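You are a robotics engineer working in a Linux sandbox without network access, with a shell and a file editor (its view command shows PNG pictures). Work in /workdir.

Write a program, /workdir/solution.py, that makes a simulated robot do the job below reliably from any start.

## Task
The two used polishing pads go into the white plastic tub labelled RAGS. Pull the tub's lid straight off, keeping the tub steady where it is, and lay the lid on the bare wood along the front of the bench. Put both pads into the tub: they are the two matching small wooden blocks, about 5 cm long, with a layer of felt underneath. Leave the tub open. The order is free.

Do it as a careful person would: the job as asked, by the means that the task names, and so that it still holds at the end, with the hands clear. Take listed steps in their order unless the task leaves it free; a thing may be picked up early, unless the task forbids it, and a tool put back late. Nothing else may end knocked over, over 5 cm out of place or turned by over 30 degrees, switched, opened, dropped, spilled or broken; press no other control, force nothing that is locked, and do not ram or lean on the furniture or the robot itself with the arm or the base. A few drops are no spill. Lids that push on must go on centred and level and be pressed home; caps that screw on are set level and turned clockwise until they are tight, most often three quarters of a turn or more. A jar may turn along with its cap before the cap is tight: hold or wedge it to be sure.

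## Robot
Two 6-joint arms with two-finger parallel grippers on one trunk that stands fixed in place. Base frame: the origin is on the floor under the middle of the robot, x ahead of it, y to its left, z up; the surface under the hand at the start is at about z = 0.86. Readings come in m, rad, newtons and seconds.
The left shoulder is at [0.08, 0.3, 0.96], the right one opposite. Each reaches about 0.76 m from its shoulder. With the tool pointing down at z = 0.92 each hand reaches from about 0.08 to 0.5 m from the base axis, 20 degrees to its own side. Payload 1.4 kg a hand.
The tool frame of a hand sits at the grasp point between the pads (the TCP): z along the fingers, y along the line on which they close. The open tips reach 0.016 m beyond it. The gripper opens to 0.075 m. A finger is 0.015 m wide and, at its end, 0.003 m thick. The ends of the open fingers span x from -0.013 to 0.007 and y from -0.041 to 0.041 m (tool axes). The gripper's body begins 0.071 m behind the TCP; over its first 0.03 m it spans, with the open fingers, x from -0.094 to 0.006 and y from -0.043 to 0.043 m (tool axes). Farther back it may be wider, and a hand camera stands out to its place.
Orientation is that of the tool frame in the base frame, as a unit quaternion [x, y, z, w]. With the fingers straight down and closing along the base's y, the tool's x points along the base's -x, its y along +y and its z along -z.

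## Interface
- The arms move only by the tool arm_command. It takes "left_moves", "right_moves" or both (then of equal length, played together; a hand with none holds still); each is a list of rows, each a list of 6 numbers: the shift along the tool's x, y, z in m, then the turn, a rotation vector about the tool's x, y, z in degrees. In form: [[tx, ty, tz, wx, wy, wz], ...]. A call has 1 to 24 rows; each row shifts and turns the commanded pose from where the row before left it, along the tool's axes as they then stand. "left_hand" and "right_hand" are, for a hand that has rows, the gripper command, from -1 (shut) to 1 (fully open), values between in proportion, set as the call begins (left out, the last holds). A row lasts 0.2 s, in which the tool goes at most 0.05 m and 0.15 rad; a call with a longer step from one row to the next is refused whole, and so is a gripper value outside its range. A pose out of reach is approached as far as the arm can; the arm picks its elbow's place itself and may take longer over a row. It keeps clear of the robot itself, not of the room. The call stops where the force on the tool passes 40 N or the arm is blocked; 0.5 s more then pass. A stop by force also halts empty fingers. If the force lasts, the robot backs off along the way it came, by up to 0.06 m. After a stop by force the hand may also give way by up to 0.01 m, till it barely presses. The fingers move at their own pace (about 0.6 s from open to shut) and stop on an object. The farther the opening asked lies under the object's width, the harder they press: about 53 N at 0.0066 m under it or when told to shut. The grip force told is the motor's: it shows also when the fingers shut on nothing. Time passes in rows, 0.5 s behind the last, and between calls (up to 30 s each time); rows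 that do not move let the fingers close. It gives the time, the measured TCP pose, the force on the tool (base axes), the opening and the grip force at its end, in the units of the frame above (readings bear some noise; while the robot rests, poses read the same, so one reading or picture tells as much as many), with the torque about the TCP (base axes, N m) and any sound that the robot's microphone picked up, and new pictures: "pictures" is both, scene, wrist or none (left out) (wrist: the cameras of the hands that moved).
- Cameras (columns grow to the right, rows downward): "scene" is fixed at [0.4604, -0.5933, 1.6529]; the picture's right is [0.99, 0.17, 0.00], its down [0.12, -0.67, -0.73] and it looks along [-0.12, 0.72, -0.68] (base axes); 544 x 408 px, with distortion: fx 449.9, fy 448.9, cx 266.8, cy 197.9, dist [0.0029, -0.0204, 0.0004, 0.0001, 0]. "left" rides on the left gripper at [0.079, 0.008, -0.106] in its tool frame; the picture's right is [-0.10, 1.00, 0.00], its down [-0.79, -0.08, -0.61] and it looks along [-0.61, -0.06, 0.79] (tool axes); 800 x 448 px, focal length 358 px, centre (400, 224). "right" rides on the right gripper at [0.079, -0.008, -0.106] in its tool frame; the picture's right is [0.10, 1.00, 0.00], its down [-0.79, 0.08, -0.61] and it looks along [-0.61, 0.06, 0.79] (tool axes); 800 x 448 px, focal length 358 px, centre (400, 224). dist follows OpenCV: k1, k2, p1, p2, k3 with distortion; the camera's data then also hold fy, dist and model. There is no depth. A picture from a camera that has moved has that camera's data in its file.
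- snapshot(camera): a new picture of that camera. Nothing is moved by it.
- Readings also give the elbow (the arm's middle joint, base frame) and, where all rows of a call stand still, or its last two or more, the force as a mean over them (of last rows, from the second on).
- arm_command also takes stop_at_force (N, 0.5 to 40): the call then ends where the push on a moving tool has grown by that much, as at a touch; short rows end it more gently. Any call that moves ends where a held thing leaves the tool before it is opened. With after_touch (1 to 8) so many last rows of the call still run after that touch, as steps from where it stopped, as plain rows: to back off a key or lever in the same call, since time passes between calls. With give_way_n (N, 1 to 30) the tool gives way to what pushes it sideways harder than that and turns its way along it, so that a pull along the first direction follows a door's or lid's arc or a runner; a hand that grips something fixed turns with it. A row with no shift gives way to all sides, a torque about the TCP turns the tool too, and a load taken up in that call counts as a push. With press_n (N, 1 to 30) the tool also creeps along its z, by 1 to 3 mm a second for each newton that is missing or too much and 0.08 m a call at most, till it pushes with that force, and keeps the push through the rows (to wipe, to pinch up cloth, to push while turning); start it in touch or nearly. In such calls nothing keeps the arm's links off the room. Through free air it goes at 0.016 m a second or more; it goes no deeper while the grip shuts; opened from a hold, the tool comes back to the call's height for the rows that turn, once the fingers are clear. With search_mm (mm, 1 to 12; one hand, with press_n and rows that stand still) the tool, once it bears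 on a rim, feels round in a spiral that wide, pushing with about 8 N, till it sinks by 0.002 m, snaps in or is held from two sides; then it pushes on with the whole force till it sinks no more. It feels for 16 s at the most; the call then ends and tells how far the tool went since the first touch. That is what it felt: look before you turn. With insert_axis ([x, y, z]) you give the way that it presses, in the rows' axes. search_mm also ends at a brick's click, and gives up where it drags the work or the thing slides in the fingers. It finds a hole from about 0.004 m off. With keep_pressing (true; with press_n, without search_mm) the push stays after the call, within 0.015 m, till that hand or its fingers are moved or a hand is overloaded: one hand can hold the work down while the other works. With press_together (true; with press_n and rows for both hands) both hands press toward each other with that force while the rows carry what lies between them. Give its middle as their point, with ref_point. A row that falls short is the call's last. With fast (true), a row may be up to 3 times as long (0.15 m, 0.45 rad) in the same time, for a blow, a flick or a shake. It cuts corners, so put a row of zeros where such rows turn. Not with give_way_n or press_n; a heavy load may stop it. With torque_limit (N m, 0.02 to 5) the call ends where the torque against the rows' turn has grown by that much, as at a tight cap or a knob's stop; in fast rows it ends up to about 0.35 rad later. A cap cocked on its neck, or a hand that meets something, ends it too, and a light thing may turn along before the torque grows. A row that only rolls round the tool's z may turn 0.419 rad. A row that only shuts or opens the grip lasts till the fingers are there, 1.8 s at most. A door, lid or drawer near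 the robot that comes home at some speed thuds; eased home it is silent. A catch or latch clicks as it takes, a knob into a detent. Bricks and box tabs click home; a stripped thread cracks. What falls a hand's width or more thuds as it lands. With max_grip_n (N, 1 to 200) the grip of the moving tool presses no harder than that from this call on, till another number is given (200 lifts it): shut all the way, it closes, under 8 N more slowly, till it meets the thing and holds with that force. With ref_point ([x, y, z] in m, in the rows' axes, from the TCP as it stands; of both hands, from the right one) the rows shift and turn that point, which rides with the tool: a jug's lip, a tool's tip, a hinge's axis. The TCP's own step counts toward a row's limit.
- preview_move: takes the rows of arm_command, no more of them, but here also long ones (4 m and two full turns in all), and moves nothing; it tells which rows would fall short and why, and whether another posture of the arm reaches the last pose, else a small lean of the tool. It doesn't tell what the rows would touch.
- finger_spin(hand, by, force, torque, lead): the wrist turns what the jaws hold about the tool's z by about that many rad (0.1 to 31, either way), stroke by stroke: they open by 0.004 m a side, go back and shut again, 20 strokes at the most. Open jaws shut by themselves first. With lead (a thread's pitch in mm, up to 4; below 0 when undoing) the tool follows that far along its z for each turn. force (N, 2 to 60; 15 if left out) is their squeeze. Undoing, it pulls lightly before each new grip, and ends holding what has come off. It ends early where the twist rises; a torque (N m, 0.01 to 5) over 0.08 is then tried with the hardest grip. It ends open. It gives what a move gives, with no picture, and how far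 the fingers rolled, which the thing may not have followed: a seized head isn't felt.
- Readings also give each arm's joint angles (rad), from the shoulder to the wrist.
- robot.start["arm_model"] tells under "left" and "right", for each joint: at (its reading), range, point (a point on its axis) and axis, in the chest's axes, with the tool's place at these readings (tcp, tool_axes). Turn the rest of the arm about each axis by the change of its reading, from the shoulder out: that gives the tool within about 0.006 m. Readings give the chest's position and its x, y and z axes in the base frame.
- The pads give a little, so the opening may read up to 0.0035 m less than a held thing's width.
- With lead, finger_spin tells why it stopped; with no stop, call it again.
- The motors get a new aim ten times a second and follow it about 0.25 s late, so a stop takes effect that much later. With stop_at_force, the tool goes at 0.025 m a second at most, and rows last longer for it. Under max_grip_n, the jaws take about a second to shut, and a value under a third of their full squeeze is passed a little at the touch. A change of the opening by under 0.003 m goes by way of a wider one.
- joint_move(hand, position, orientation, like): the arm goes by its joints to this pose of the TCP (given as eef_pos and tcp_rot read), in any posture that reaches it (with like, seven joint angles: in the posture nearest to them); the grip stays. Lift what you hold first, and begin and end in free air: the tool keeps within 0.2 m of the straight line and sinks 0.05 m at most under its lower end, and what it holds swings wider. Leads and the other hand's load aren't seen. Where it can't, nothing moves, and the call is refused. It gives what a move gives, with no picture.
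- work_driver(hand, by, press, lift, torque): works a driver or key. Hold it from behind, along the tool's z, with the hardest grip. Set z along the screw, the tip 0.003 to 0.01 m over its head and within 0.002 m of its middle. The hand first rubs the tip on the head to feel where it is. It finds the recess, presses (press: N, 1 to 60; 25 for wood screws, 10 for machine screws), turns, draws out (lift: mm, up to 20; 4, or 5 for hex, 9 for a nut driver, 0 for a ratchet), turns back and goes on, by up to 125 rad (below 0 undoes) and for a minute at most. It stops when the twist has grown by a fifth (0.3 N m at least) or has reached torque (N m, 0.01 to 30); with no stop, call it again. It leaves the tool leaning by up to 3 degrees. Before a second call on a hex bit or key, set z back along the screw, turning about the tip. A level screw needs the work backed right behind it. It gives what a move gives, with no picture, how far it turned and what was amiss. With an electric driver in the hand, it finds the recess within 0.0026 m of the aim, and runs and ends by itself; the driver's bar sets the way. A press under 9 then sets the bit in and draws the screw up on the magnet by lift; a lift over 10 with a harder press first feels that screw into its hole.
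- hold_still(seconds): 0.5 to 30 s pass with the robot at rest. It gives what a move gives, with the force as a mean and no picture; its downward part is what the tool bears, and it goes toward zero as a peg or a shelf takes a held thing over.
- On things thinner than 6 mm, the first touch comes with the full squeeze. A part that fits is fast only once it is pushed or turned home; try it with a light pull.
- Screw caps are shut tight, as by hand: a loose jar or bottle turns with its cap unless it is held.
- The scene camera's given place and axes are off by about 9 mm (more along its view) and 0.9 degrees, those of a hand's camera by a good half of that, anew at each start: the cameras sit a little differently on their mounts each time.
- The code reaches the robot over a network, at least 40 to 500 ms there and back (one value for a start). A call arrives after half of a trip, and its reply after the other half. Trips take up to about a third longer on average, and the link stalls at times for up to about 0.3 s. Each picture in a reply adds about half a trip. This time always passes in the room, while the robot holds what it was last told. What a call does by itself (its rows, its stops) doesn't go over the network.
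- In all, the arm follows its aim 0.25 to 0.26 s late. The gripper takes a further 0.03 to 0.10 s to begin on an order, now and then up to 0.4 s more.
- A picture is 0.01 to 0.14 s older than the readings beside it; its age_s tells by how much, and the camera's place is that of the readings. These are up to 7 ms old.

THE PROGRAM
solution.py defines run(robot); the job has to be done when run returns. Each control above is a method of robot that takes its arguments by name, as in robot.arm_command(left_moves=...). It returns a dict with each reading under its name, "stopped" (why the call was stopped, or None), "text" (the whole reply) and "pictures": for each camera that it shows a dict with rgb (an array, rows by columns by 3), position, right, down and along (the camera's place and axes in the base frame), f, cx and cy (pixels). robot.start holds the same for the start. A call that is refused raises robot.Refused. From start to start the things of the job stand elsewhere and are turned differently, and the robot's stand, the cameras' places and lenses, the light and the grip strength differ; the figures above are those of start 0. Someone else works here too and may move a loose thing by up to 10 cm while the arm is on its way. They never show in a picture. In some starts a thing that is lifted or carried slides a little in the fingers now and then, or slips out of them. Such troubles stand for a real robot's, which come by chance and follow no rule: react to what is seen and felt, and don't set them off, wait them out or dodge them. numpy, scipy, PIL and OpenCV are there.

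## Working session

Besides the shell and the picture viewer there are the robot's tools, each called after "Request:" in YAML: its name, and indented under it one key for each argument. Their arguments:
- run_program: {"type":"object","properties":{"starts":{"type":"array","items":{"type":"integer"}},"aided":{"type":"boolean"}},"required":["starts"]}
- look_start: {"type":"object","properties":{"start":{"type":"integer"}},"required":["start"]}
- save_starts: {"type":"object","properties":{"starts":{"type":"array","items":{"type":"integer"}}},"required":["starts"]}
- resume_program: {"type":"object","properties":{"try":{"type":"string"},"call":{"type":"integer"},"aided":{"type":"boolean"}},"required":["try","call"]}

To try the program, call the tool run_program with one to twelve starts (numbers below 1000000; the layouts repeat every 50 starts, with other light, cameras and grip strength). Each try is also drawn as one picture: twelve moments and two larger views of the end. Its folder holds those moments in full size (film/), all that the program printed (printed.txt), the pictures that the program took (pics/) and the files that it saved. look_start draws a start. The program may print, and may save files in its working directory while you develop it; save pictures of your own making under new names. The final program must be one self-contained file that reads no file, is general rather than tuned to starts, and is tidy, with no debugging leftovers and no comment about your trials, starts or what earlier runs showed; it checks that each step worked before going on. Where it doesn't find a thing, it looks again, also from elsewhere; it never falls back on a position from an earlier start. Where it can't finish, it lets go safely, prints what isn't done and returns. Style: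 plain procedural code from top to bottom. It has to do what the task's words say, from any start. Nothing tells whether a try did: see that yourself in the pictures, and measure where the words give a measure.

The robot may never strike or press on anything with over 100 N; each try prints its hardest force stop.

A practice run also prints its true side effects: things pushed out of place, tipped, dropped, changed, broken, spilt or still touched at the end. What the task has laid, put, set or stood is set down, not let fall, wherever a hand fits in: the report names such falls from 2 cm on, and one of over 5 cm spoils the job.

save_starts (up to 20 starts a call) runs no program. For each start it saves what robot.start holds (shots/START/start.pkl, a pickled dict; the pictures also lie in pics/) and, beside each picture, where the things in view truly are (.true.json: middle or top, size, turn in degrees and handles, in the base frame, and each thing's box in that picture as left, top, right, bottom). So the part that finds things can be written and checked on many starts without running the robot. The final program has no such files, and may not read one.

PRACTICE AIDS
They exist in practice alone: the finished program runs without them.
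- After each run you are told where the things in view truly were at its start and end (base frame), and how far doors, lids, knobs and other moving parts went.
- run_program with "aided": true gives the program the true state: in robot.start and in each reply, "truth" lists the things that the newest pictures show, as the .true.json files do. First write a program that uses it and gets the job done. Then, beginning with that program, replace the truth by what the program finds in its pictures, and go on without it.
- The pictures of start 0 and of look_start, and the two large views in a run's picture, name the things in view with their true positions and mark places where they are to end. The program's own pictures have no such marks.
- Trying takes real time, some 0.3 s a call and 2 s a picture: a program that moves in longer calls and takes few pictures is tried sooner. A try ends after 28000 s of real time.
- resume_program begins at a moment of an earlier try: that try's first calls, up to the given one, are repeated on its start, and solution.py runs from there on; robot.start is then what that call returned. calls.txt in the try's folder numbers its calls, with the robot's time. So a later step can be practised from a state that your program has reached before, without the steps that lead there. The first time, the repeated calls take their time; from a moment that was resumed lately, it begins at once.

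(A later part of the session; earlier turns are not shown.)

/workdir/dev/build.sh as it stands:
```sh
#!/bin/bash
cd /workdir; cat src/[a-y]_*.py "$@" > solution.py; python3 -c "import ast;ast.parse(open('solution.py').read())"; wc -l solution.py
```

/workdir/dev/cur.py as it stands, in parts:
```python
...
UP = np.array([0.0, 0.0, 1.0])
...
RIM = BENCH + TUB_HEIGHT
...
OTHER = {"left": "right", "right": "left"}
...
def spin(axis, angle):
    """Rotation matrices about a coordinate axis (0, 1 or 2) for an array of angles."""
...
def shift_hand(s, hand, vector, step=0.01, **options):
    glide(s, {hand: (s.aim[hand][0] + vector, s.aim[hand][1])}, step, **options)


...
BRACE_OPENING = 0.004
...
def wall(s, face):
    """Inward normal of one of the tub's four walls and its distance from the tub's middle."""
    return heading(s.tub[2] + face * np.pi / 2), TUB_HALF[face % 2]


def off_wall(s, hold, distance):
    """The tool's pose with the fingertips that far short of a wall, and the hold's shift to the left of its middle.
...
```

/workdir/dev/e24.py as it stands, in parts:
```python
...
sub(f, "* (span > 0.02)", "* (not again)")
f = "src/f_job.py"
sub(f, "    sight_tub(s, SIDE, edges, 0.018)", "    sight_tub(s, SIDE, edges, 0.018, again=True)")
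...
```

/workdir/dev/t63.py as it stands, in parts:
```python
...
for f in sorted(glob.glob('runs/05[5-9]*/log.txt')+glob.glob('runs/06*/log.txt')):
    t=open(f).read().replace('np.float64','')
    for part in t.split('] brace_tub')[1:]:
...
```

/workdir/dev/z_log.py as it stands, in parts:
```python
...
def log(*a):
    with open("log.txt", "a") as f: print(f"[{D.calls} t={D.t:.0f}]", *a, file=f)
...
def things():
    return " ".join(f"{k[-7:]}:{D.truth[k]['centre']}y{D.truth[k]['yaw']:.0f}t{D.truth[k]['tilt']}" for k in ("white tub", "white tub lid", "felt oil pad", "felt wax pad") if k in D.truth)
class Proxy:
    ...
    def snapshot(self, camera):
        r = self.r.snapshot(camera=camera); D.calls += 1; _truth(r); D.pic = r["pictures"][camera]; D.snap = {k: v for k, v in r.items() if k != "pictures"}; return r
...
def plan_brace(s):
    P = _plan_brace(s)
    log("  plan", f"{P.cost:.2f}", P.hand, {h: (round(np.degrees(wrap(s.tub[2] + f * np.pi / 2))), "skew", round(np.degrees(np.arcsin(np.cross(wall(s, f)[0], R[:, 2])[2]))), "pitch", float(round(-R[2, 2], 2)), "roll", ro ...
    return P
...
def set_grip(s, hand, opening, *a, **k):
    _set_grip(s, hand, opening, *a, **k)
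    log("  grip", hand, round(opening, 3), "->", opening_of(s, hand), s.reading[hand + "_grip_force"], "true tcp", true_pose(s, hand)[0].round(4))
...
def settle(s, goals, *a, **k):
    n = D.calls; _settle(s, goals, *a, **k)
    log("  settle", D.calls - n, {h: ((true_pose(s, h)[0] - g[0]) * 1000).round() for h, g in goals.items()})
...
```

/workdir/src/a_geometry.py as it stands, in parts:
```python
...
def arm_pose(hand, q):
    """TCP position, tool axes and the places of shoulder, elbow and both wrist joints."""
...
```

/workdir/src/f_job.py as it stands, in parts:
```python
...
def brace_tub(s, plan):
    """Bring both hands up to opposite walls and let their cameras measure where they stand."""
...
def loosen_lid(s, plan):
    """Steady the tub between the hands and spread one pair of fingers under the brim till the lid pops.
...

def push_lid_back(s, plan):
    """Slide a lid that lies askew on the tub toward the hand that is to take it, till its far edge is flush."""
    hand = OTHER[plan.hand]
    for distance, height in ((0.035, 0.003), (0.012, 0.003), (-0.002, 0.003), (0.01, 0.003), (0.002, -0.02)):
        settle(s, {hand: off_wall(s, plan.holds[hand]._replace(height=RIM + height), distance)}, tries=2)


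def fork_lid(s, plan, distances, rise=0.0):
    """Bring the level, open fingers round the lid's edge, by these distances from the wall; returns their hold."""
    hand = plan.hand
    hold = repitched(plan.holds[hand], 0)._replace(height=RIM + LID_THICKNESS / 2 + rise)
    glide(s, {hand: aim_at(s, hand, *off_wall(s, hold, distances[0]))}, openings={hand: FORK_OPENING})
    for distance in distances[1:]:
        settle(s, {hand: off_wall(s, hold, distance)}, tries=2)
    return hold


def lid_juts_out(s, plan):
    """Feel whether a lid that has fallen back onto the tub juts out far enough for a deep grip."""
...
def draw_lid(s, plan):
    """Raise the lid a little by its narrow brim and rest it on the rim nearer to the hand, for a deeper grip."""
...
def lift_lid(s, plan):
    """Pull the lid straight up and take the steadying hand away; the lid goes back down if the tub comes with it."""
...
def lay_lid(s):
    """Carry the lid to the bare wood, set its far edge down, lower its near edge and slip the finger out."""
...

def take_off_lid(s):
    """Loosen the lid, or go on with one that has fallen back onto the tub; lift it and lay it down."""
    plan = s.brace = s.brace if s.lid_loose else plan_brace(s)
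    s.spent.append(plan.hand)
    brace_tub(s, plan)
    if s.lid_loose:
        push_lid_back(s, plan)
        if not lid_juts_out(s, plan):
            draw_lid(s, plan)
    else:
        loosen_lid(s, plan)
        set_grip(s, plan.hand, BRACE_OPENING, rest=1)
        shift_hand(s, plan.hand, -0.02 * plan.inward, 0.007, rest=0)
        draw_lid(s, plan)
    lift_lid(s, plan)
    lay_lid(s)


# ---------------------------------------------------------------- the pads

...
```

```bash
cd /workdir/runs/067_start39; cat printed.txt; ls pics | grep png | tr '\n' ' '; echo; sed -n 28,200p calls.txt | cut -c1-170 | head -150
```

```text
Setback: stopped in row 3 (left hand): the held thing left the tool; the commanded pose is now the measured one.
Setback: the left hand did not get hold of the lid.
Setback: the left hand did not get hold of the lid.
000_left.png 000_right.png 000_scene.png 001_scene.png 006_scene.png 008_right.png 014_left.png 015_right.png 018_left.png 019_right.png 059_scene.png 061_right.png 064_right.png 068_left.png 070_left.png 077_left.png 078_right.png 082_left.png 083_right.png 113_scene.png 115_right.png 117_right.png 121_left.png 123_left.png 130_left.png 131_right.png 134_left.png 135_right.png 166_scene.png 168_right.png 170_right.png 174_left.png 176_left.png 182_left.png 183_right.png 186_left.png 187_right.png 222_left.png 236_scene.png 238_right.png 240_right.png 242_right.png 248_right.png 256_scene.png 258_right.png 260_right.png 262_right.png 270_right.png 277_scene.png 279_right.png 
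28 51.6 s arm_command
29 52.8 s arm_command
30 54.0 s arm_command
31 55.1 s arm_command
32 56.5 s arm_command
33 57.7 s arm_command
34 59.1 s arm_command
35 60.1 s arm_command
36 62.7 s arm_command
37 64.2 s arm_command
38 65.6 s arm_command
39 67.2 s arm_command
40 68.8 s arm_command
41 70.2 s arm_command
42 74.6 s arm_command
43 75.4 s joint_move
44 80.8 s arm_command
45 81.8 s arm_command
46 81.9 s snapshot
47 86.1 s arm_command
48 86.2 s snapshot
49 90.5 s arm_command
50 90.5 s snapshot
51 94.1 s arm_command
52 97.5 s arm_command
53 97.6 s snapshot
54 102.4 s arm_command
55 102.5 s snapshot
56 106.3 s arm_command
57 111.6 s arm_command
58 117.0 s arm_command
59 118.2 s arm_command
60 118.2 s snapshot
61 120.6 s snapshot
62 124.8 s arm_command
63 126.0 s arm_command
64 126.1 s snapshot
65 126.8 s snapshot
66 129.6 s arm_command
67 131.1 s arm_command
68 132.5 s arm_command
69 133.5 s arm_command
70 134.9 s arm_command
71 136.1 s arm_command
72 137.5 s arm_command
73 138.5 s arm_command
74 139.5 s arm_command
75 141.1 s arm_command
76 142.6 s arm_command
77 145.2 s arm_command
78 146.8 s arm_command
79 148.0 s arm_command
80 149.4 s arm_command
81 150.4 s arm_command
82 151.8 s arm_command
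83 154.6 s arm_command
84 156.2 s arm_command
85 157.5 s arm_command
86 159.1 s arm_command
87 163.5 s arm_command
88 168.9 s arm_command
89 169.9 s arm_command
90 170.0 s snapshot
91 174.3 s arm_command
92 174.4 s snapshot
93 178.7 s arm_command
94 178.8 s snapshot
95 182.8 s arm_command
96 186.2 s arm_command
97 186.2 s snapshot
98 191.2 s arm_command
99 191.3 s snapshot
100 195.3 s arm_command
101 200.6 s arm_command
102 206.0 s arm_command
103 207.1 s arm_command
104 207.2 s snapshot
105 209.7 s snapshot
106 214.0 s arm_command
107 215.2 s arm_command
108 215.2 s snapshot
109 215.9 s snapshot
110 218.7 s arm_command
111 219.7 s arm_command
112 221.2 s arm_command
113 222.2 s arm_command
114 223.6 s arm_command
115 224.6 s arm_command
116 226.0 s arm_command
117 227.0 s arm_command
118 228.8 s arm_command
119 230.0 s arm_command
120 231.6 s arm_command
121 232.5 s arm_command
122 234.1 s arm_command
123 236.7 s arm_command
124 238.3 s arm_command
125 239.5 s arm_command
126 240.7 s arm_command
127 242.1 s arm_command
128 243.1 s arm_command
129 245.6 s arm_command
130 247.2 s arm_command
131 248.6 s arm_command
132 250.2 s arm_command
133 254.6 s arm_command
134 260.0 s arm_command
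135 261.0 s arm_command
136 261.1 s snapshot
137 265.5 s arm_command
138 265.6 s snapshot
139 270.2 s arm_command
140 270.2 s snapshot
141 274.3 s arm_command
142 277.7 s arm_command
143 277.8 s snapshot
144 282.9 s arm_command
145 282.9 s snapshot
146 287.0 s arm_command
147 292.5 s arm_command
148 297.9 s arm_command
149 299.1 s arm_command
150 299.1 s snapshot
151 301.8 s snapshot
152 306.0 s arm_command
153 307.0 s arm_command
154 307.0 s snapshot
155 307.7 s snapshot
156 310.2 s arm_command
157 311.8 s arm_command
158 312.8 s arm_command
159 314.2 s arm_command
160 315.2 s arm_command
161 316.6 s arm_command
162 317.6 s arm_command
163 319.4 s arm_command
164 320.6 s arm_command
165 322.0 s arm_command
166 323.5 s arm_command
167 324.5 s arm_command
168 327.3 s arm_command
169 328.9 s arm_command
170 330.1 s arm_command
171 331.5 s arm_command
172 332.9 s arm_command
173 334.1 s arm_command
174 335.1 s arm_command
175 337.7 s arm_command
176 339.2 s arm_command
177 340.5 s arm_command
```

```bash
cd /workdir/runs/067_start39/pics; python3 -c "
from PIL import Image
ims=[Image.open(f) for f in ['018_left.png','019_right.png','082_left.png','083_right.png','134_left.png','135_right.png','186_left.png','187_right.png']]
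W=Image.new('RGB',(1600,448*4))
for i,im in enumerate(ims): W.paste(im,(i%2*800,i//2*448))
W.resize((1200,1344)).save('/tmp/m.png')"
```

```text
(no output)
```

View /tmp/m.png

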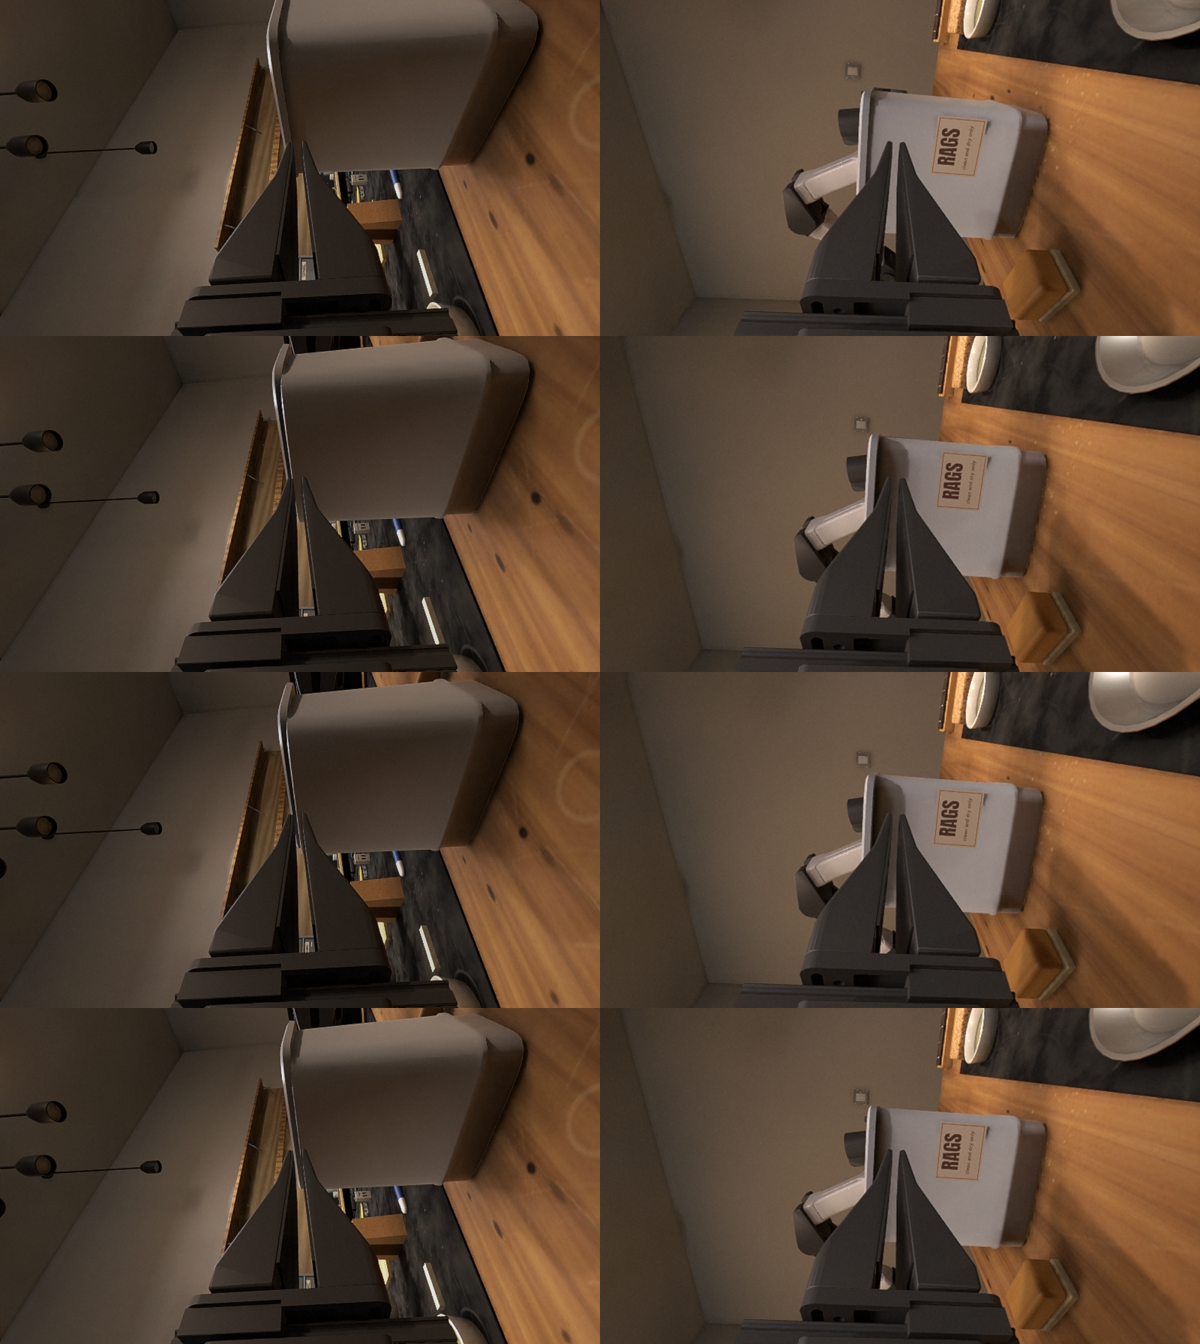

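```bash
cd /workdir/runs/065_start72; cat printed.txt; grep -n "brace_tub\|push_lid\|juts\|draw_lid\|lift_lid\|SETBACK\|  ! \|grip\|plan " log.txt | cut -c1-220 | head -90; cd ..; grep -l "push_lid_back" */log.txt
```

```text
Setback: the lid has snapped shut again.
Setback: the right hand did not get hold of the lid.
Setback: the right hand did not get hold of the lid.
7:[7 t=14]   plan 0.63 right {'right': (71, 'skew', 0, 'pitch', -0.06, 'roll', 1, 'shift', 0.0, 'half', 0.047), 'left': (-109, 'skew', 51, 'pitch', 0.3, 'roll', -1, 'shift', -0.0, 'half', 0.047)}
8:[7 t=14] brace_tub
14:[16 t=39]   after brace_tub ite tub:[0.529, 0.268, 0.935]y162t0 tub lid:[0.529, 0.268, 1.014]y162t0 oil pad:[0.552, 0.041, 0.874]y-160t0 wax pad:[0.589, -0.046, 0.874]y55t0 w [0.0041, 0.0041]
20:[24 t=59]    ! None pop
21:[24 t=59]   grip right 0.011 -> 0.0111 0.1 true tcp [0.508 0.211 1.001]
22:[25 t=60]   grip right 0.018 -> 0.0179 0.0 true tcp [0.508 0.211 1.004]
26:[29 t=67]   grip right 0.004 -> 0.0039 0.0 true tcp [0.509 0.21  1.002]
27:[30 t=69] draw_lid
30:[36 t=80]    ! None snap
31:[36 t=80]   grip right 0 -> 0.0065 8.4 true tcp [0.507 0.214 1.016]
32:[37 t=82]   grip right 0.026 -> 0.0265 0.1 true tcp [0.507 0.214 1.016]
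33:[37 t=82]   SETBACK in draw_lid the lid has snapped shut again
34:[38 t=82]   after draw_lid ite tub:[0.532, 0.273, 0.935]y161t0 tub lid:[0.532, 0.273, 1.015]y161t0 oil pad:[0.552, 0.041, 0.874]y-160t0 wax pad:[0.589, -0.046, 0.874]y55t0 w [0.0041, 0.0265]
40:[45 t=102]   plan 1.43 right {'right': (71, 'skew', 0, 'pitch', -0.06, 'roll', 1, 'shift', -0.014, 'half', 0.047), 'left': (-109, 'skew', 51, 'pitch', 0.3, 'roll', -1, 'shift', 0.014, 'half', 0.047)}
41:[45 t=102] brace_tub
47:[54 t=126]   after brace_tub ite tub:[0.532, 0.273, 0.935]y161t0 tub lid:[0.532, 0.273, 1.015]y161t0 oil pad:[0.552, 0.041, 0.874]y-160t0 wax pad:[0.589, -0.046, 0.874]y55t0 w [0.0041, 0.0049]
52:[61 t=146]    ! None pop
54:[62 t=148]   grip right 0.012 -> 0.0116 0.1 true tcp [0.52  0.213 1.011]
58:[66 t=154]   grip right 0.004 -> 0.0034 0.1 true tcp [0.522 0.212 1.011]
59:[67 t=156] draw_lid
62:[72 t=165]   grip right 0 -> 0.0 2.6 true tcp [0.523 0.214 1.012]
63:[73 t=167]   grip right 0.026 -> 0.026 0.1 true tcp [0.524 0.214 1.014]
64:[73 t=167]   SETBACK in draw_lid the right hand did not get hold of the lid
65:[74 t=167]   after draw_lid ite tub:[0.53, 0.28, 0.935]y157t0 tub lid:[0.53, 0.28, 1.015]y162t0 oil pad:[0.552, 0.041, 0.874]y-160t0 wax pad:[0.589, -0.046, 0.874]y55t0 w [0.0041, 0.026]
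79:[90 t=224] brace_tub
85:[100 t=251]   after brace_tub ite tub:[0.53, 0.28, 0.935]y157t0 tub lid:[0.53, 0.28, 1.015]y162t0 oil pad:[0.552, 0.041, 0.874]y-160t0 wax pad:[0.589, -0.046, 0.874]y55t0 w [0.0041, 0.0041]
86:[100 t=251] push_lid_back
92:[111 t=274]   after push_lid_back ite tub:[0.53, 0.28, 0.935]y157t0 tub lid:[0.53, 0.28, 1.015]y162t0 oil pad:[0.552, 0.041, 0.874]y-160t0 wax pad:[0.589, -0.046, 0.874]y55t0 w [0.0041, 0.0041]
93:[111 t=274] lid_juts_out
96:[115 t=284]   grip right 0 -> 0.0 11.9 true tcp [0.503 0.21  1.013]
97:[116 t=286]   grip right 0.026 -> 0.026 0.0 true tcp [0.502 0.211 1.014]
98:[116 t=286] draw_lid
101:[122 t=297]   grip right 0 -> 0.0 10.4 true tcp [0.51  0.226 1.014]
102:[123 t=300]   grip right 0.026 -> 0.026 0.0 true tcp [0.511 0.225 1.014]
103:[123 t=300]   SETBACK in draw_lid the right hand did not get hold of the lid
104:[124 t=300]   after draw_lid ite tub:[0.531, 0.284, 0.935]y158t0 tub lid:[0.531, 0.284, 1.015]y164t0 oil pad:[0.552, 0.041, 0.874]y-160t0 wax pad:[0.589, -0.046, 0.874]y55t0 w [0.0041, 0.026]
118:[141 t=358] brace_tub
124:[151 t=384]   after brace_tub ite tub:[0.531, 0.284, 0.935]y158t0 tub lid:[0.531, 0.284, 1.015]y164t0 oil pad:[0.552, 0.041, 0.874]y-160t0 wax pad:[0.589, -0.046, 0.874]y55t0 w [0.0041, 0.0041]
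125:[151 t=384] push_lid_back
131:[159 t=401]   after push_lid_back ite tub:[0.531, 0.284, 0.935]y158t0 tub lid:[0.531, 0.284, 1.015]y160t0 oil pad:[0.552, 0.041, 0.874]y-160t0 wax pad:[0.589, -0.046, 0.874]y55t0 w [0.0041, 0.0041]
132:[159 t=401] lid_juts_out
135:[165 t=414]   grip right 0 -> 0.0 10.7 true tcp [0.507 0.214 1.01 ]
136:[166 t=416]   grip right 0.026 -> 0.026 0.1 true tcp [0.507 0.214 1.011]
137:[166 t=416] draw_lid
140:[171 t=426]   grip right 0 -> 0.0061 14.0 true tcp [0.51  0.23  1.014]
143:[176 t=436]   grip right 0.026 -> 0.0262 0.4 true tcp [0.5   0.21  1.024]
144:[177 t=436]   after draw_lid ite tub:[0.533, 0.286, 0.935]y159t0 tub lid:[0.521, 0.266, 1.014]y161t1 oil pad:[0.552, 0.041, 0.874]y-160t0 wax pad:[0.589, -0.046, 0.874]y55t0 w [0.0041, 0.0262]
145:[177 t=436] lift_lid
148:[183 t=446]   grip right 0 -> 0.006 56.8 true tcp [0.509 0.225 1.012]
152:[187 t=455]   after lift_lid ite tub:[0.533, 0.286, 0.935]y159t0 tub lid:[0.521, 0.27, 1.049]y162t1 oil pad:[0.552, 0.041, 0.874]y-160t0 wax pad:[0.589, -0.046, 0.874]y55t0 w [0.0041, 0.006]
156:[192 t=472]   grip right 0.026 -> 0.0258 0.1 true tcp [ 0.459 -0.2    0.906]
180:[211 t=520]   grip left 0 -> 0.0512 55.6 true tcp [0.556 0.03  0.892]
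189:[219 t=541]    ! None thud
190:[219 t=541]   grip left 0.064 -> 0.0639 0.0 true tcp [0.522 0.27  1.015]
210:[235 t=581]   grip left 0 -> 0.0513 56.3 true tcp [ 0.584 -0.058  0.886]
219:[244 t=601]    ! None thud
220:[244 t=601]   grip left 0.064 -> 0.0643 0.0 true tcp [0.524 0.274 1.02 ]
049_start13/log.txt
050_start24/log.txt
052_start29/log.txt
061_start52/log.txt
065_start72/log.txt
```

```bash
cd /workdir; cp -r src /tmp/src_v2; python3 - <<'EOF'
p='src/f_job.py'
t=open(p).read()
old=t[t.index("def push_lid_back"):t.index("def fork_lid")]
new='''def push_lid_back(s, plan):
    """Slide a lid that lies askew on the tub toward the hand that is to take it, till its far edge is flush.

    That hand still steadies the tub, so the other can push till its lower finger bears on the wall.
    """
    hand = OTHER[plan.hand]
    hold = plan.holds[hand]
    high = hold._replace(height=RIM + 0.003)
    for way, distance in ((hold, 0.035), (high, 0.035), (high, 0.01), (high, -0.005), (high, 0.01), (hold, 0.008),
                          (hold, 0)):
        settle(s, {hand: off_wall(s, way, distance)}, tries=2, near=0.0025)


'''
t=t.replace(old,new)
old=t[t.index("def take_off_lid"):t.index("# ---------------------------------------------------------------- the pads")]
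new='''def take_off_lid(s):
    """Loosen the lid, or go on with one that has fallen back onto the tub; lift it and lay it down."""
    fallen_back = s.lid_loose
    plan = s.brace = s.brace if fallen_back else plan_brace(s)
    s.spent.append(plan.hand)
    brace_tub(s, plan)
    loosen_lid(s, plan)
    set_grip(s, plan.hand, BRACE_OPENING, rest=1)
    if fallen_back:
        push_lid_back(s, plan)
    shift_hand(s, plan.hand, -(0.05 if fallen_back else 0.02) * plan.inward, 0.007, rest=0)
    if not (fallen_back and lid_juts_out(s, plan)):
        draw_lid(s, plan)
    lift_lid(s, plan)
    lay_lid(s)


'''
t=t.replace(old,new)
open(p,'w').write(t)
EOF
cat > dev/z_drop2.py <<'EOF'

import inspect
DROP = SimpleNamespace(done=False, n=0)
_check_hold = check_hold
def check_hold(s):
    caller = inspect.stack()[1].function
    kind = int(abs(s.robot.start["left_eef_pos"][0] * 1e4 + s.robot.start["right_eef_pos"][1] * 1e4 + s.robot.start["right_eef_pos"][2] * 1e4)) % 4
    h = s.held.hand
    if not DROP.done and s.held.name == "lid":
        p, R = s.held.taken_at
        inward = s.brace.inward
        if caller == "draw_lid" and kind < 3:
            DROP.done = True
            push, twist = ((0.009, 0), (0.003, 0.14), (0.005, -0.12))[kind]
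            settle(s, {h: (p + push * inward + 0.008 * UP, spin(2, twist) @ R)}, tries=2)
            set_grip(s, h, 0.03, rest=1)
            shift_hand(s, h, -0.04 * inward, 0.02)
        elif caller == "lift_lid":
            DROP.done = True
            shift_hand(s, h, -0.05 * inward, 0.045, openings={h: 0.05})
        if DROP.done:
            set_grip(s, h, 0)
            s.robot.snapshot(camera="scene"); log("  ! dropped", kind, things())
    _check_hold(s)
_work_on = work_on
def work_on(s):
    return False if s.lid_off else _work_on(s)
EOF
dev/build.sh dev/z_log.py dev/z_drop2.py
```

```text
1711 solution.py
```

Request:
run_program:
  starts: [89]
  aided: true

```text
start 89: the program ran to its end; ended at 782 s after 356 calls; force stops 0; side effects: none; picture: runs/073_start89/film.png
truly, at the start (base frame, m): white tub middle [0.53, 0.003, 0.935], turned 5.0 degrees; bench front strip top [0.505, -0.65, 0.86], turned -90.0 degrees; felt oil pad middle [0.482, -0.105, 0.874], turned -14.0 degrees; felt wax pad middle [0.442, -0.244, 0.874], turned 15.0 degrees; first new fret middle [0.667, 0.465, 0.894], slid to 0.0 (shut 0.0, open 0.002); sanding block middle [0.715, 0.27, 0.878], turned -2.0 degrees; oil dish middle [0.695, 0.18, 0.874], turned -90.0 degrees; white tub lid middle [0.53, 0.003, 1.014], turned 5.0 degrees; practice fingerboard middle [0.745, 0.465, 0.875], turned -90.0 degrees; bone nut blank middle [0.735, 0.095, 0.866], turned -82.0 degrees; guitar bridge middle [0.695, -0.215, 0.869], turned -10.0 degrees; fret hammer middle [0.775, 0.375, 0.87], turned 0.0 degrees; D tuning key middle [0.799, 0.165, 0.905], turned to -0.0 degrees (shut 0.0, open 360.0); steel screw dish middle [0.695, -0.115, 0.872], turned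 -90.0 degrees; A tuning key middle [0.799, 0.13, 0.914], turned to -0.0 degrees (shut 0.0, open 360.0); green buffing compound bar middle [0.753, -0.268, 0.871], turned -84.0 degrees
truly, at the end (base frame, m): white tub middle [0.548, -0.032, 0.935], turned 4.0 degrees; bench front strip top [0.505, -0.65, 0.86], turned -90.0 degrees; felt oil pad middle [0.482, -0.105, 0.874], turned -14.0 degrees; felt wax pad middle [0.442, -0.244, 0.874], turned 15.0 degrees; first new fret middle [0.667, 0.465, 0.894], slid to 0.0 (shut 0.0, open 0.002)
truly, parts that move: first new fret slides from 0 (shut) to 2 (open) mm: 0 at the start, 0 to 0 on the way, 0 at the end; D tuning key turns from 0 (shut) to 360 (open) degrees: -0 at the start, -0 to -0 on the way, -0 at the end; A tuning key turns from 0 (shut) to 360 (open) degrees: -0 at the start, -0 to -0 on the way, -0 at the end; low E tuning key turns from 0 (shut) to 360 (open) degrees: -0 at the start, -0 to -0 on the way, -0 at the end; second new fret slides from 0 (shut) to 2 (open) mm: 0 at the start, 0 to 0 on the way, 0 at the end; pickup selector switch turns from -22 (shut) to 22 (open) degrees: -0 at the start, -0 to -0 on the way, -0 at the end
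Setback: the lid has slipped out of the left hand.
Setback: the left camera does not show the tub where it was expected.
Setback: the left camera does not show the tub where it was expected.
Setback: the left hand did not get hold of the lid.
Setback: the left camera does not show the tub where it was expected.
Setback: the left hand did not get hold of the lid.
Setback: the left hand did not get hold of the lid.
Setback: the left hand did not get hold of the lid.
Not done: the lid has not been taken off and laid down.
Not done: only 0 of the two pads are known to be in the tub.
```

```bash
cd /workdir/runs/073_start89; grep -v "search\|pads \|look_" log.txt | sed 's/oil pad.*t0 w/w/; s/np.float64//g' | cut -c1-200 | head -130
```

```text
[7 t=12]   v03 sight right shut_tub_edges score 0.57 h 0.229 at [0.537 0.001 0.066] vs truth [ 7. -2.] -1deg dz 9.2 tilt 0.7 (1.8s)
[7 t=12]   plan 0.52 left {'left': (-86, 'skew', 10, 'pitch', -0.06, 'roll', -1, 'shift', 0.014, 'half', 0.047), 'right': (94, 'skew', -24, 'pitch', -0.0, 'roll', 1, 'shift', -0.014, 'half', 0.047)}
[7 t=12] brace_tub
[10 t=25]   v04 sight left shut_tub_edges score 0.47 h 0.143 at [ 0.533 -0.005  0.088] vs truth [ 3. -8.] 0deg dz 2.3 tilt 3.1 (2.5s)
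[11 t=25]   v05 sight right shut_tub_edges score 0.59 h 0.124 at [0.543 0.009 0.06 ] vs truth [13.  6.] -2deg dz -0.3 tilt 0.7 (2.5s)
[13 t=34]   settle 2 {'left': array([ 0., -1.,  2.]), 'right': array([-1.,  0., -1.])}
[14 t=34]   v06 sight left shut_tub_edges score 0.52 h 0.140 at [ 0.531 -0.001  0.076] vs truth [ 1. -4.] -1deg dz 2.1 tilt 2.9 (0.6s)
[15 t=34]   v07 sight right shut_tub_edges score 0.60 h 0.129 at [0.541 0.01  0.068] vs truth [11.  7.] -1deg dz -0.1 tilt 0.6 (0.6s)
[16 t=34]   after brace_tub ite tub:[0.53, 0.003, 0.935]y5t0 tub lid:[0.53, 0.003, 1.014]y5t0 w [0.0033, 0.0033]
[16 t=34] loosen_lid
[17 t=39]   settle 1 {'left': array([-0., -0.,  1.]), 'right': array([-1., -0., -0.])}
[19 t=42]   settle 2 {'left': array([ 0.,  2., -0.]), 'right': array([ 1., -2.,  1.])}
[20 t=44]   press {'left': array([-0.3, -0.7, -0. ]), 'right': array([-0.7,  0.9, -0.6])} {'left': array([-0.,  4.,  1.]), 'right': array([ 2., -3.,  0.])}
[21 t=46]   press {'left': array([-0.8, -1.5,  0.2]), 'right': array([-1.4,  1.8, -0.7])} {'left': array([ 2.,  6., -0.]), 'right': array([ 3., -5.,  1.])}
[22 t=47]   grip left 0.011 -> 0.0112 0.1 true tcp [0.551 0.067 0.999]
[23 t=48]    ! None pop
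[23 t=48]   grip left 0.015 -> 0.0152 0.0 true tcp [0.551 0.067 1.   ]
[24 t=49]   grip left 0.022 -> 0.0221 0.0 true tcp [0.551 0.068 1.   ]
[25 t=51]   press {'left': array([-0.8, -0.1,  1.2]), 'right': array([-0.3, -0.2, -0.6])} {'left': array([-1.,  2.,  0.]), 'right': array([ 6., -1., -1.])}
[26 t=53]   press {'left': array([-0.4,  0.6,  1.2]), 'right': array([ 0.4, -1.2, -0.9])} {'left': array([-2.,  0.,  1.]), 'right': array([-0., -1., -1.])}
[27 t=53]   after loosen_lid ite tub:[0.531, 0.001, 0.935]y6t0 tub lid:[0.531, 0.002, 1.017]y6t3 w [0.0221, 0.0033]
[28 t=54]   grip left 0.004 -> 0.0043 0.0 true tcp [0.551 0.068 1.   ]
[29 t=56] draw_lid
[32 t=60]   settle 2 {'left': array([2., 1., 3.])}
[34 t=62]   settle 2 {'left': array([-0.,  1., -1.])}
[35 t=65]   grip left 0 -> 0.0059 12.7 true tcp [0.551 0.063 1.02 ]
[37 t=68]   settle 2 {'left': array([-1., -1.,  4.])}
[38 t=70]   settle 1 {'left': array([-0., -2.,  2.])}
[39 t=72]   grip left 0.026 -> 0.0261 0.2 true tcp [0.549 0.084 1.027]
[40 t=72]   after draw_lid ite tub:[0.531, 0.002, 0.935]y7t0 tub lid:[0.527, 0.015, 1.015]y6t2 w [0.0261, 0.0033]
[40 t=72] lift_lid
[43 t=76]   settle 2 {'left': array([ 0., -2.,  0.])}
[45 t=79]   settle 2 {'left': array([ 1., -0., -1.])}
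[46 t=80]   grip left 0 -> 0.0059 58.7 true tcp [0.551 0.071 1.013]
[47 t=83]   settle 1 {'left': array([ 0.,  0., -5.])}
[49 t=86]   grip left 0 -> 0.0 45.7 true tcp [0.548 0.119 1.056]
[50 t=86]   ! dropped 3 ite tub:[0.531, 0.001, 0.935]y7t0 tub lid:[0.512, -0.032, 1.014]y-16t0 wax pad:[0.442, -0.244, 0.874]y15t0
[50 t=86]   SETBACK in lift_lid the lid has slipped out of the left hand
[51 t=86]   after lift_lid ite tub:[0.531, 0.001, 0.935]y7t0 tub lid:[0.512, -0.032, 1.014]y-16t0 w [0.0, 0.0033]
[57 t=102]   v09 sight right open_tub_edges score 0.44 h 0.222 at [ 0.536 -0.002  0.112] vs truth [ 5. -3.] -1deg dz 3.2 tilt 0.7 (2.1s)
[59 t=108]   v10 sight right open_tub_edges score 0.41 h 0.223 at [ 0.531 -0.002  0.123] vs truth [ 0. -3.] 0deg dz 5.5 tilt 0.7 (2.1s)
[62 t=116]   v11 sight left open_tub_edges score 0.29 h 0.221 at [ 0.523 -0.006  0.078] vs truth [-8. -7.] -3deg dz 5.0 tilt 0.9 (2.1s)
[64 t=123]   v12 sight left open_tub_edges score 0.54 h 0.223 at [ 0.516 -0.009  0.11 ] vs truth [-15. -10.] -1deg dz 4.2 tilt 1.4 (2.0s)
[65 t=128] brace_tub
[68 t=138]   v13 sight left open_tub_edges score 0.58 h 0.137 at [ 0.535 -0.008  0.111] vs truth [ 4. -9.] -1deg dz 2.2 tilt 3.1 (3.4s)
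[69 t=138]   v14 sight right open_tub_edges score 0.57 h 0.128 at [ 0.527 -0.003  0.043] vs truth [-4. -4.] -5deg dz 1.4 tilt 3.4 (3.4s)
[71 t=149]   settle 2 {'left': array([ 0.,  0., -1.]), 'right': array([1., 1., 0.])}
[72 t=149]   v15 sight left open_tub_edges score 0.37 h 0.139 at [ 0.533 -0.004  0.125] vs truth [ 2. -5.] 0deg dz 3.8 tilt 3.2 (0.8s)
[72 t=149]   SETBACK in brace_tub the left camera does not show the tub where it was expected
[73 t=149]   after brace_tub ite tub:[0.531, 0.001, 0.935]y7t0 tub lid:[0.512, -0.032, 1.014]y-16t0 w [0.004, 0.0033]
[79 t=168]   v17 sight right shut_tub_edges score 0.41 h 0.235 at [ 0.537 -0.004  0.084] vs truth [ 6. -5.] -2deg dz 18.2 tilt 1.4 (2.1s)
[81 t=173]   v18 sight right shut_tub_edges score 0.36 h 0.233 at [0.555 0.009 0.138] vs truth [24.  8.] 1deg dz 27.7 tilt 2.8 (2.1s)
[84 t=182]   v19 sight left shut_tub_edges score 0.32 h 0.225 at [ 0.526 -0.01   0.126] vs truth [ -5. -11.] 0deg dz 9.0 tilt 1.9 (2.3s)
[86 t=189]   v20 sight left shut_tub_edges score 0.44 h 0.222 at [ 0.513 -0.011  0.174] vs truth [-18. -12.] 3deg dz 3.5 tilt 2.0 (2.0s)
[87 t=194] brace_tub
[90 t=204]   v21 sight left open_tub_edges score 0.41 h 0.143 at [ 0.528 -0.002  0.184] vs truth [-3. -3.] 4deg dz 4.3 tilt 2.8 (3.5s)
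[91 t=204]   v22 sight right open_tub_edges score 0.49 h 0.119 at [0.543 0.009 0.113] vs truth [12.  8.] -1deg dz 0.7 tilt 1.0 (3.4s)
[93 t=216]   settle 2 {'left': array([-0., -1., -1.]), 'right': array([-0., -1., -0.])}
[94 t=216]   v23 sight left open_tub_edges score 0.36 h 0.138 at [ 0.528 -0.001  0.184] vs truth [-3. -2.] 4deg dz 4.5 tilt 3.1 (0.8s)
[94 t=216]   SETBACK in brace_tub the left camera does not show the tub where it was expected
[95 t=216]   after brace_tub ite tub:[0.531, 0.001, 0.935]y7t0 tub lid:[0.512, -0.032, 1.014]y-16t0 w [0.004, 0.0033]
[101 t=234]   v25 sight right open_tub_edges score 0.45 h 0.221 at [ 0.536 -0.001  0.11 ] vs truth [ 5. -2.] -1deg dz 1.9 tilt 0.9 (2.2s)
[103 t=240]   v26 sight right open_tub_edges score 0.40 h 0.223 at [0.532 0.001 0.103] vs truth [ 1. -0.] -1deg dz 4.0 tilt 0.8 (2.1s)
[106 t=248]   v27 sight left open_tub_edges score 0.32 h 0.220 at [ 0.52  -0.003  0.068] vs truth [-11.  -4.] -3deg dz 4.9 tilt 1.1 (2.4s)
[108 t=255]   v28 sight left open_tub_edges score 0.52 h 0.219 at [ 0.518 -0.007  0.066] vs truth [-13.  -8.] -3deg dz 3.0 tilt 1.2 (2.2s)
[109 t=260] brace_tub
[112 t=271]   v29 sight left open_tub_edges score 0.57 h 0.138 at [ 0.535 -0.008  0.111] vs truth [ 4. -9.] -1deg dz 2.2 tilt 3.1 (3.9s)
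[113 t=271]   v30 sight right open_tub_edges score 0.59 h 0.133 at [ 0.529 -0.002  0.062] vs truth [-2. -3.] -3deg dz 1.3 tilt 2.9 (3.6s)
[115 t=283]   settle 2 {'left': array([-0., -0.,  1.]), 'right': array([-0.,  1., -2.])}
[116 t=283]   v31 sight left open_tub_edges score 0.41 h 0.142 at [0.527 0.    0.141] vs truth [-4. -1.] 1deg dz 3.9 tilt 3.1 (0.8s)
[117 t=283]   v32 sight right open_tub_edges score 0.48 h 0.126 at [ 0.519 -0.006  0.011] vs truth [-12.  -7.] -6deg dz -0.9 tilt 4.6 (0.8s)
[118 t=283]   after brace_tub ite tub:[0.531, 0.001, 0.935]y7t0 tub lid:[0.512, -0.032, 1.014]y-16t0 w [0.004, 0.0033]
[118 t=283] loosen_lid
[120 t=289]   settle 2 {'left': array([ 0., -0.,  0.]), 'right': array([-1.,  0., -1.])}
[121 t=291]   settle 1 {'left': array([2., 0., 1.]), 'right': array([1., 0., 1.])}
[122 t=293]   press {'left': array([-1.5, -3.4,  0. ]), 'right': array([-4.4,  5.6, -1.4])} {'left': array([3., 1., 0.]), 'right': array([ 2., -1.,  0.])}
[123 t=294]   grip left 0.011 -> 0.0109 0.1 true tcp [0.545 0.057 1.   ]
[124 t=296]   press {'left': array([-1.3, -2.8,  0.5]), 'right': array([-3.7,  4.8, -1.4])} {'left': array([1., 1., 0.]), 'right': array([-0.,  0.,  1.])}
[125 t=298]   press {'left': array([-0.7, -0.6, -0. ]), 'right': array([-1.6,  2.2, -1.3])} {'left': array([-1., -1.,  0.]), 'right': array([0., 0., 0.])}
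[126 t=298]   after loosen_lid ite tub:[0.531, -0.002, 0.935]y7t0 tub lid:[0.512, -0.035, 1.014]y-16t0 w [0.0109, 0.0033]
[127 t=299]   grip left 0.004 -> 0.004 0.0 true tcp [0.546 0.063 0.999]
[127 t=299] push_lid_back
[128 t=301]   settle 1 {'right': array([-0., -1.,  1.])}
[129 t=303]   settle 1 {'right': array([-0., -1.,  0.])}
[130 t=304]   settle 1 {'right': array([ 0., -0., -0.])}
[132 t=307]   settle 2 {'right': array([ 2., -1.,  0.])}
[134 t=310]   settle 2 {'right': array([-1., -0., -2.])}
[135 t=312]   settle 1 {'right': array([1., 1., 1.])}
[136 t=313]   settle 1 {'right': array([-0.,  1., -0.])}
[137 t=313]   after push_lid_back ite tub:[0.532, 0.001, 0.935]y6t0 tub lid:[0.522, -0.019, 1.014]y0t0 w [0.004, 0.0033]
[138 t=315] lid_juts_out
[140 t=319]   settle 1 {'left': array([-1., -0., -1.])}
[141 t=320]   settle 1 {'left': array([-0.,  1.,  1.])}
[142 t=323]   grip left 0 -> 0.0 13.0 true tcp [0.543 0.075 1.012]
[143 t=325]   grip left 0.026 -> 0.0261 0.1 true tcp [0.543 0.075 1.012]
[143 t=325] draw_lid
[146 t=328]   settle 2 {'left': array([-0., -0.,  2.])}
[148 t=331]   settle 2 {'left': array([2., 2., 3.])}
[149 t=334]   grip left 0 -> 0.0 14.9 true tcp [0.544 0.055 1.014]
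[150 t=335]   grip left 0.026 -> 0.0257 0.0 true tcp [0.545 0.055 1.027]
[150 t=335]   SETBACK in draw_lid the left hand did not get hold of the lid
[151 t=335]   after draw_lid ite tub:[0.535, -0.001, 0.935]y3t0 tub lid:[0.524, -0.023, 1.014]y-3t0 w [0.0257, 0.0033]
[154 t=344]    ! None thud
[158 t=354]   v34 sight right open_tub_edges score 0.56 h 0.223 at [ 0.54  -0.025  0.102] vs truth [ 3. -3.] -0deg dz 2.1 tilt 0.8 (2.2s)
[160 t=360]   v35 sight right open_tub_edges score 0.56 h 0.217 at [ 0.546 -0.017  0.1  ] vs truth [9. 5.] -0deg dz -1.4 tilt 2.3 (2.2s)
[163 t=369]   v36 sight left open_tub_edges score 0.55 h 0.217 at [ 0.531 -0.032  0.084] vs truth [ -6. -10.] -1deg dz 1.3 tilt 1.7 (2.4s)
[165 t=375]   v37 sight left open_tub_edges score 0.51 h 0.240 at [ 0.52  -0.033  0.157] vs truth [-17. -11.] 3deg dz 20.4 tilt 1.3 (2.3s)
[166 t=380] brace_tub
[169 t=391]   v38 sight left open_tub_edges score 0.44 h 0.134 at [ 0.533 -0.022  0.165] vs truth [-4.  0.] 3deg dz 7.4 tilt 2.8 (3.5s)
[170 t=391]   v39 sight right open_tub_edges score 0.61 h 0.137 at [ 0.549 -0.014  0.105] vs truth [12.  8.] 0deg dz -0.2 tilt 0.6 (3.2s)
[172 t=402]   settle 2 {'left': array([2., 0., 1.]), 'right': array([ 1.,  0., -2.])}
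[173 t=402]   v40 sight left open_tub_edges score 0.37 h 0.137 at [ 0.536 -0.022  0.187] vs truth [-1. -0.] 5deg dz 4.6 tilt 5.0 (0.8s)
[173 t=402]   SETBACK in brace_tub the left camera does not show the tub where it was expected
[174 t=402]   after brace_tub ite tub:[0.537, -0.022, 0.935]y6t0 tub lid:[0.701, 0.19, 0.889]y177t180 w [0.004, 0.0033]
[180 t=421]   v42 sight right open_tub_edges score 0.56 h 0.221 at [ 0.54  -0.024  0.108] vs truth [ 3. -2.] 0deg dz 0.7 tilt 1.0 (2.3s)
[182 t=426]   v43 sight right open_tub_edges score 0.55 h 0.220 at [ 0.546 -0.017  0.083] vs truth [9. 5.] -1deg dz -1.4 tilt 2.3 (2.3s)
[185 t=435]   v44 sight left open_tub_edges score 0.55 h 0.214 at [ 0.53  -0.032  0.079] vs truth [ -7. -10.] -1deg dz 1.3 tilt 1.8 (2.1s)
[187 t=441]   v45 sight left open_tub_edges score 0.51 h 0.238 at [ 0.522 -0.033  0.133] vs truth [-15. -11.] 2deg dz 18.7 tilt 0.8 (2.2s)
[188 t=446] brace_tub
[191 t=457]   v46 sight left open_tub_edges score 0.53 h 0.128 at [ 0.538 -0.027  0.11 ] vs truth [ 1. -5.] 0deg dz 1.3 tilt 3.3 (3.2s)
[192 t=457]   v47 sight right open_tub_edges score 0.61 h 0.136 at [ 0.548 -0.015  0.101] vs truth [11.  7.] -0deg dz 0.1 tilt 0.6 (3.4s)
[194 t=468]   settle 2 {'left': array([0., 1., 1.]), 'right': array([-1.,  0., -0.])}
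[195 t=468]   v48 sight left open_tub_edges score 0.47 h 0.142 at [ 0.539 -0.022  0.111] vs truth [2. 0.] 0deg dz 3.6 tilt 2.8 (0.8s)
[196 t=468]   v49 sight right open_tub_edges score 0.48 h 0.129 at [ 0.547 -0.015  0.092] vs truth [10.  7.] -1deg dz -0.9 tilt 0.3 (0.8s)
[197 t=468]   after brace_tub ite tub:[0.537, -0.022, 0.935]y6t0 tub lid:[0.701, 0.19, 0.889]y177t180 w [0.004, 0.0033]
[197 t=468] loosen_lid
[200 t=476]   settle 3 {'left': array([-1., -1., -1.]), 'right': array([ 1.,  1., -2.])}
[202 t=478]   settle 2 {'left': array([-1., -1.,  2.]), 'right': array([ 0., -1.,  2.])}
[203 t=480]   press {'left': array([-0.4, -0.9,  0.5]), 'right': array([-0.9,  1. , -0.9])} {'left': array([3., 3., 0.]), 'right': array([ 3., -3., -1.])}
[204 t=482]   grip left 0.011 -> 0.0109 0.1 true tcp [0.554 0.043 1.001]
```

```bash
cd /workdir/runs/073_start89; cat > /tmp/mv.py <<'EOF'
import sys; sys.path.insert(0,'/workdir')
import numpy as np
exec(open('/workdir/src/a_geometry.py').read())
np.set_printoptions(precision=3,suppress=True,linewidth=200)
a,b=int(sys.argv[1]),int(sys.argv[2])
for l in open('moves.txt'):
    w=l.split()
    if a<=int(w[0])<=b and int(w[3])>0:
        v=np.array(w[5:],float).reshape(4,6)
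        P=[arm_pose(w[2],q) for q in v]
        print(w[:5],'from',P[1][0],'aim',P[2][0],'got',P[3][0],'z',P[3][1][:,2])
EOF
python3 /tmp/mv.py 146 156; ls film pics | head -60 | tr '\n' ' '; sed -n 150,156p calls.txt
```

```text
['146', 'draw_lid', 'left', '1', '1'] from [0.531 0.07  1.01 ] aim [0.532 0.067 1.026] got [0.532 0.07  1.015] z [ 0.303 -0.953  0.009]
['147', 'draw_lid', 'left', '3', '1'] from [0.532 0.07  1.015] aim [0.536 0.055 1.011] got [0.535 0.061 1.017] z [ 0.307 -0.952  0.017]
['148', 'draw_lid', 'left', '2', '1'] from [0.535 0.061 1.017] aim [0.532 0.053 1.002] got [0.536 0.06  1.016] z [ 0.309 -0.951  0.012]
['149', 'draw_lid', 'left', '1', '3'] from [0.536 0.06  1.016] aim [0.532 0.053 1.002] got [0.532 0.055 1.01 ] z [ 0.305 -0.952  0.002]
['150', 'draw_lid', 'left', '1', '3'] from [0.532 0.055 1.01 ] aim [0.532 0.053 1.002] got [0.533 0.056 1.023] z [ 0.301 -0.953  0.033]
['152', 'look_for_tub', 'left', '5', '0'] from [0.533 0.056 1.023] aim [0.514 0.111 1.   ] got [0.519 0.113 1.007] z [ 0.321 -0.947  0.008]
['153', 'look_for_tub', 'right', '5', '0'] from [ 0.532 -0.062  0.991] aim [ 0.533 -0.119  0.998] got [ 0.534 -0.118  0.994] z [0.408 0.911 0.068]
['154', 'look_for_tub', 'left', '18', '1'] from [0.518 0.113 1.007] aim [0.25  0.43  1.056] got [0.252 0.432 1.058] z [ 0.561  0.283 -0.777]
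['155', 'look_for_tub', 'right', '20', '1'] from [ 0.534 -0.118  0.994] aim [ 0.25  -0.43   1.061] got [ 0.251 -0.43   1.063] z [ 0.565 -0.226 -0.794]
film: 00_0s.png 01_42s.png 02_77s.png 03_123s.png 04_199s.png 05_298s.png 06_391s.png 07_470s.png 08_535s.png 09_621s.png 10_716s.png 11_782s.png  pics: 000_left.json 000_left.png 000_right.json 000_right.png 000_scene.json 000_scene.png 001_scene.json 001_scene.png 006_scene.json 006_scene.png 008_right.json 008_right.png 013_left.json 013_left.png 014_right.json 014_right.png 018_left.json 018_left.png 019_right.json 019_right.png 020_scene.json 020_scene.png 034_scene.json 034_scene.png 050_scene.json 050_scene.png 062_scene.json 062_scene.png 063_scene.json 063_scene.png 068_scene.json 068_scene.png 070_right.json 070_right.png 073_right.json 073_right.png 077_left.json 077_left.png 080_left.json 080_left.png 085_left.json 085_left.png 086_right.json 086_right.png 090_left.json 150 335.4 s arm_command
151 335.6 s snapshot
152 337.3 s arm_command
153 339.0 s arm_command
154 343.5 s arm_command
155 348.4 s arm_command
156 348.6 s snapshot
```

```bash
cd /workdir/runs/073_start89; ls pics/*scene.png | tr '\n' ' '; python3 - <<'EOF'
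import pickle,glob
from PIL import Image
import numpy as np
fs=sorted(glob.glob('pics/*scene.png'))
ims=[Image.open(f).crop((230,30,470,290)).resize((480,520)) for f in fs[5:17]]
from PIL import ImageDraw
W=Image.new('RGB',(480*4,520*3))
for i,im in enumerate(ims):
    ImageDraw.Draw(im).text((5,5),fs[5+i],fill=(255,255,0)); W.paste(im,(i%4*480,i//4*520))
W.resize((1440,1170)).save('/tmp/m.png')
EOF
```

```text
pics/000_scene.png pics/001_scene.png pics/006_scene.png pics/020_scene.png pics/034_scene.png pics/050_scene.png pics/062_scene.png pics/063_scene.png pics/068_scene.png pics/091_scene.png pics/096_scene.png pics/118_scene.png pics/122_scene.png pics/144_scene.png pics/152_scene.png pics/163_scene.png pics/178_scene.png pics/183_scene.png pics/203_scene.png pics/207_scene.png pics/228_scene.png pics/238_scene.png pics/249_scene.png pics/262_scene.png pics/267_scene.png pics/287_scene.png pics/295_scene.png pics/308_scene.png pics/324_scene.png pics/329_scene.png pics/349_scene.png pics/358_scene.png pics/369_scene.png pics/385_scene.png 
```

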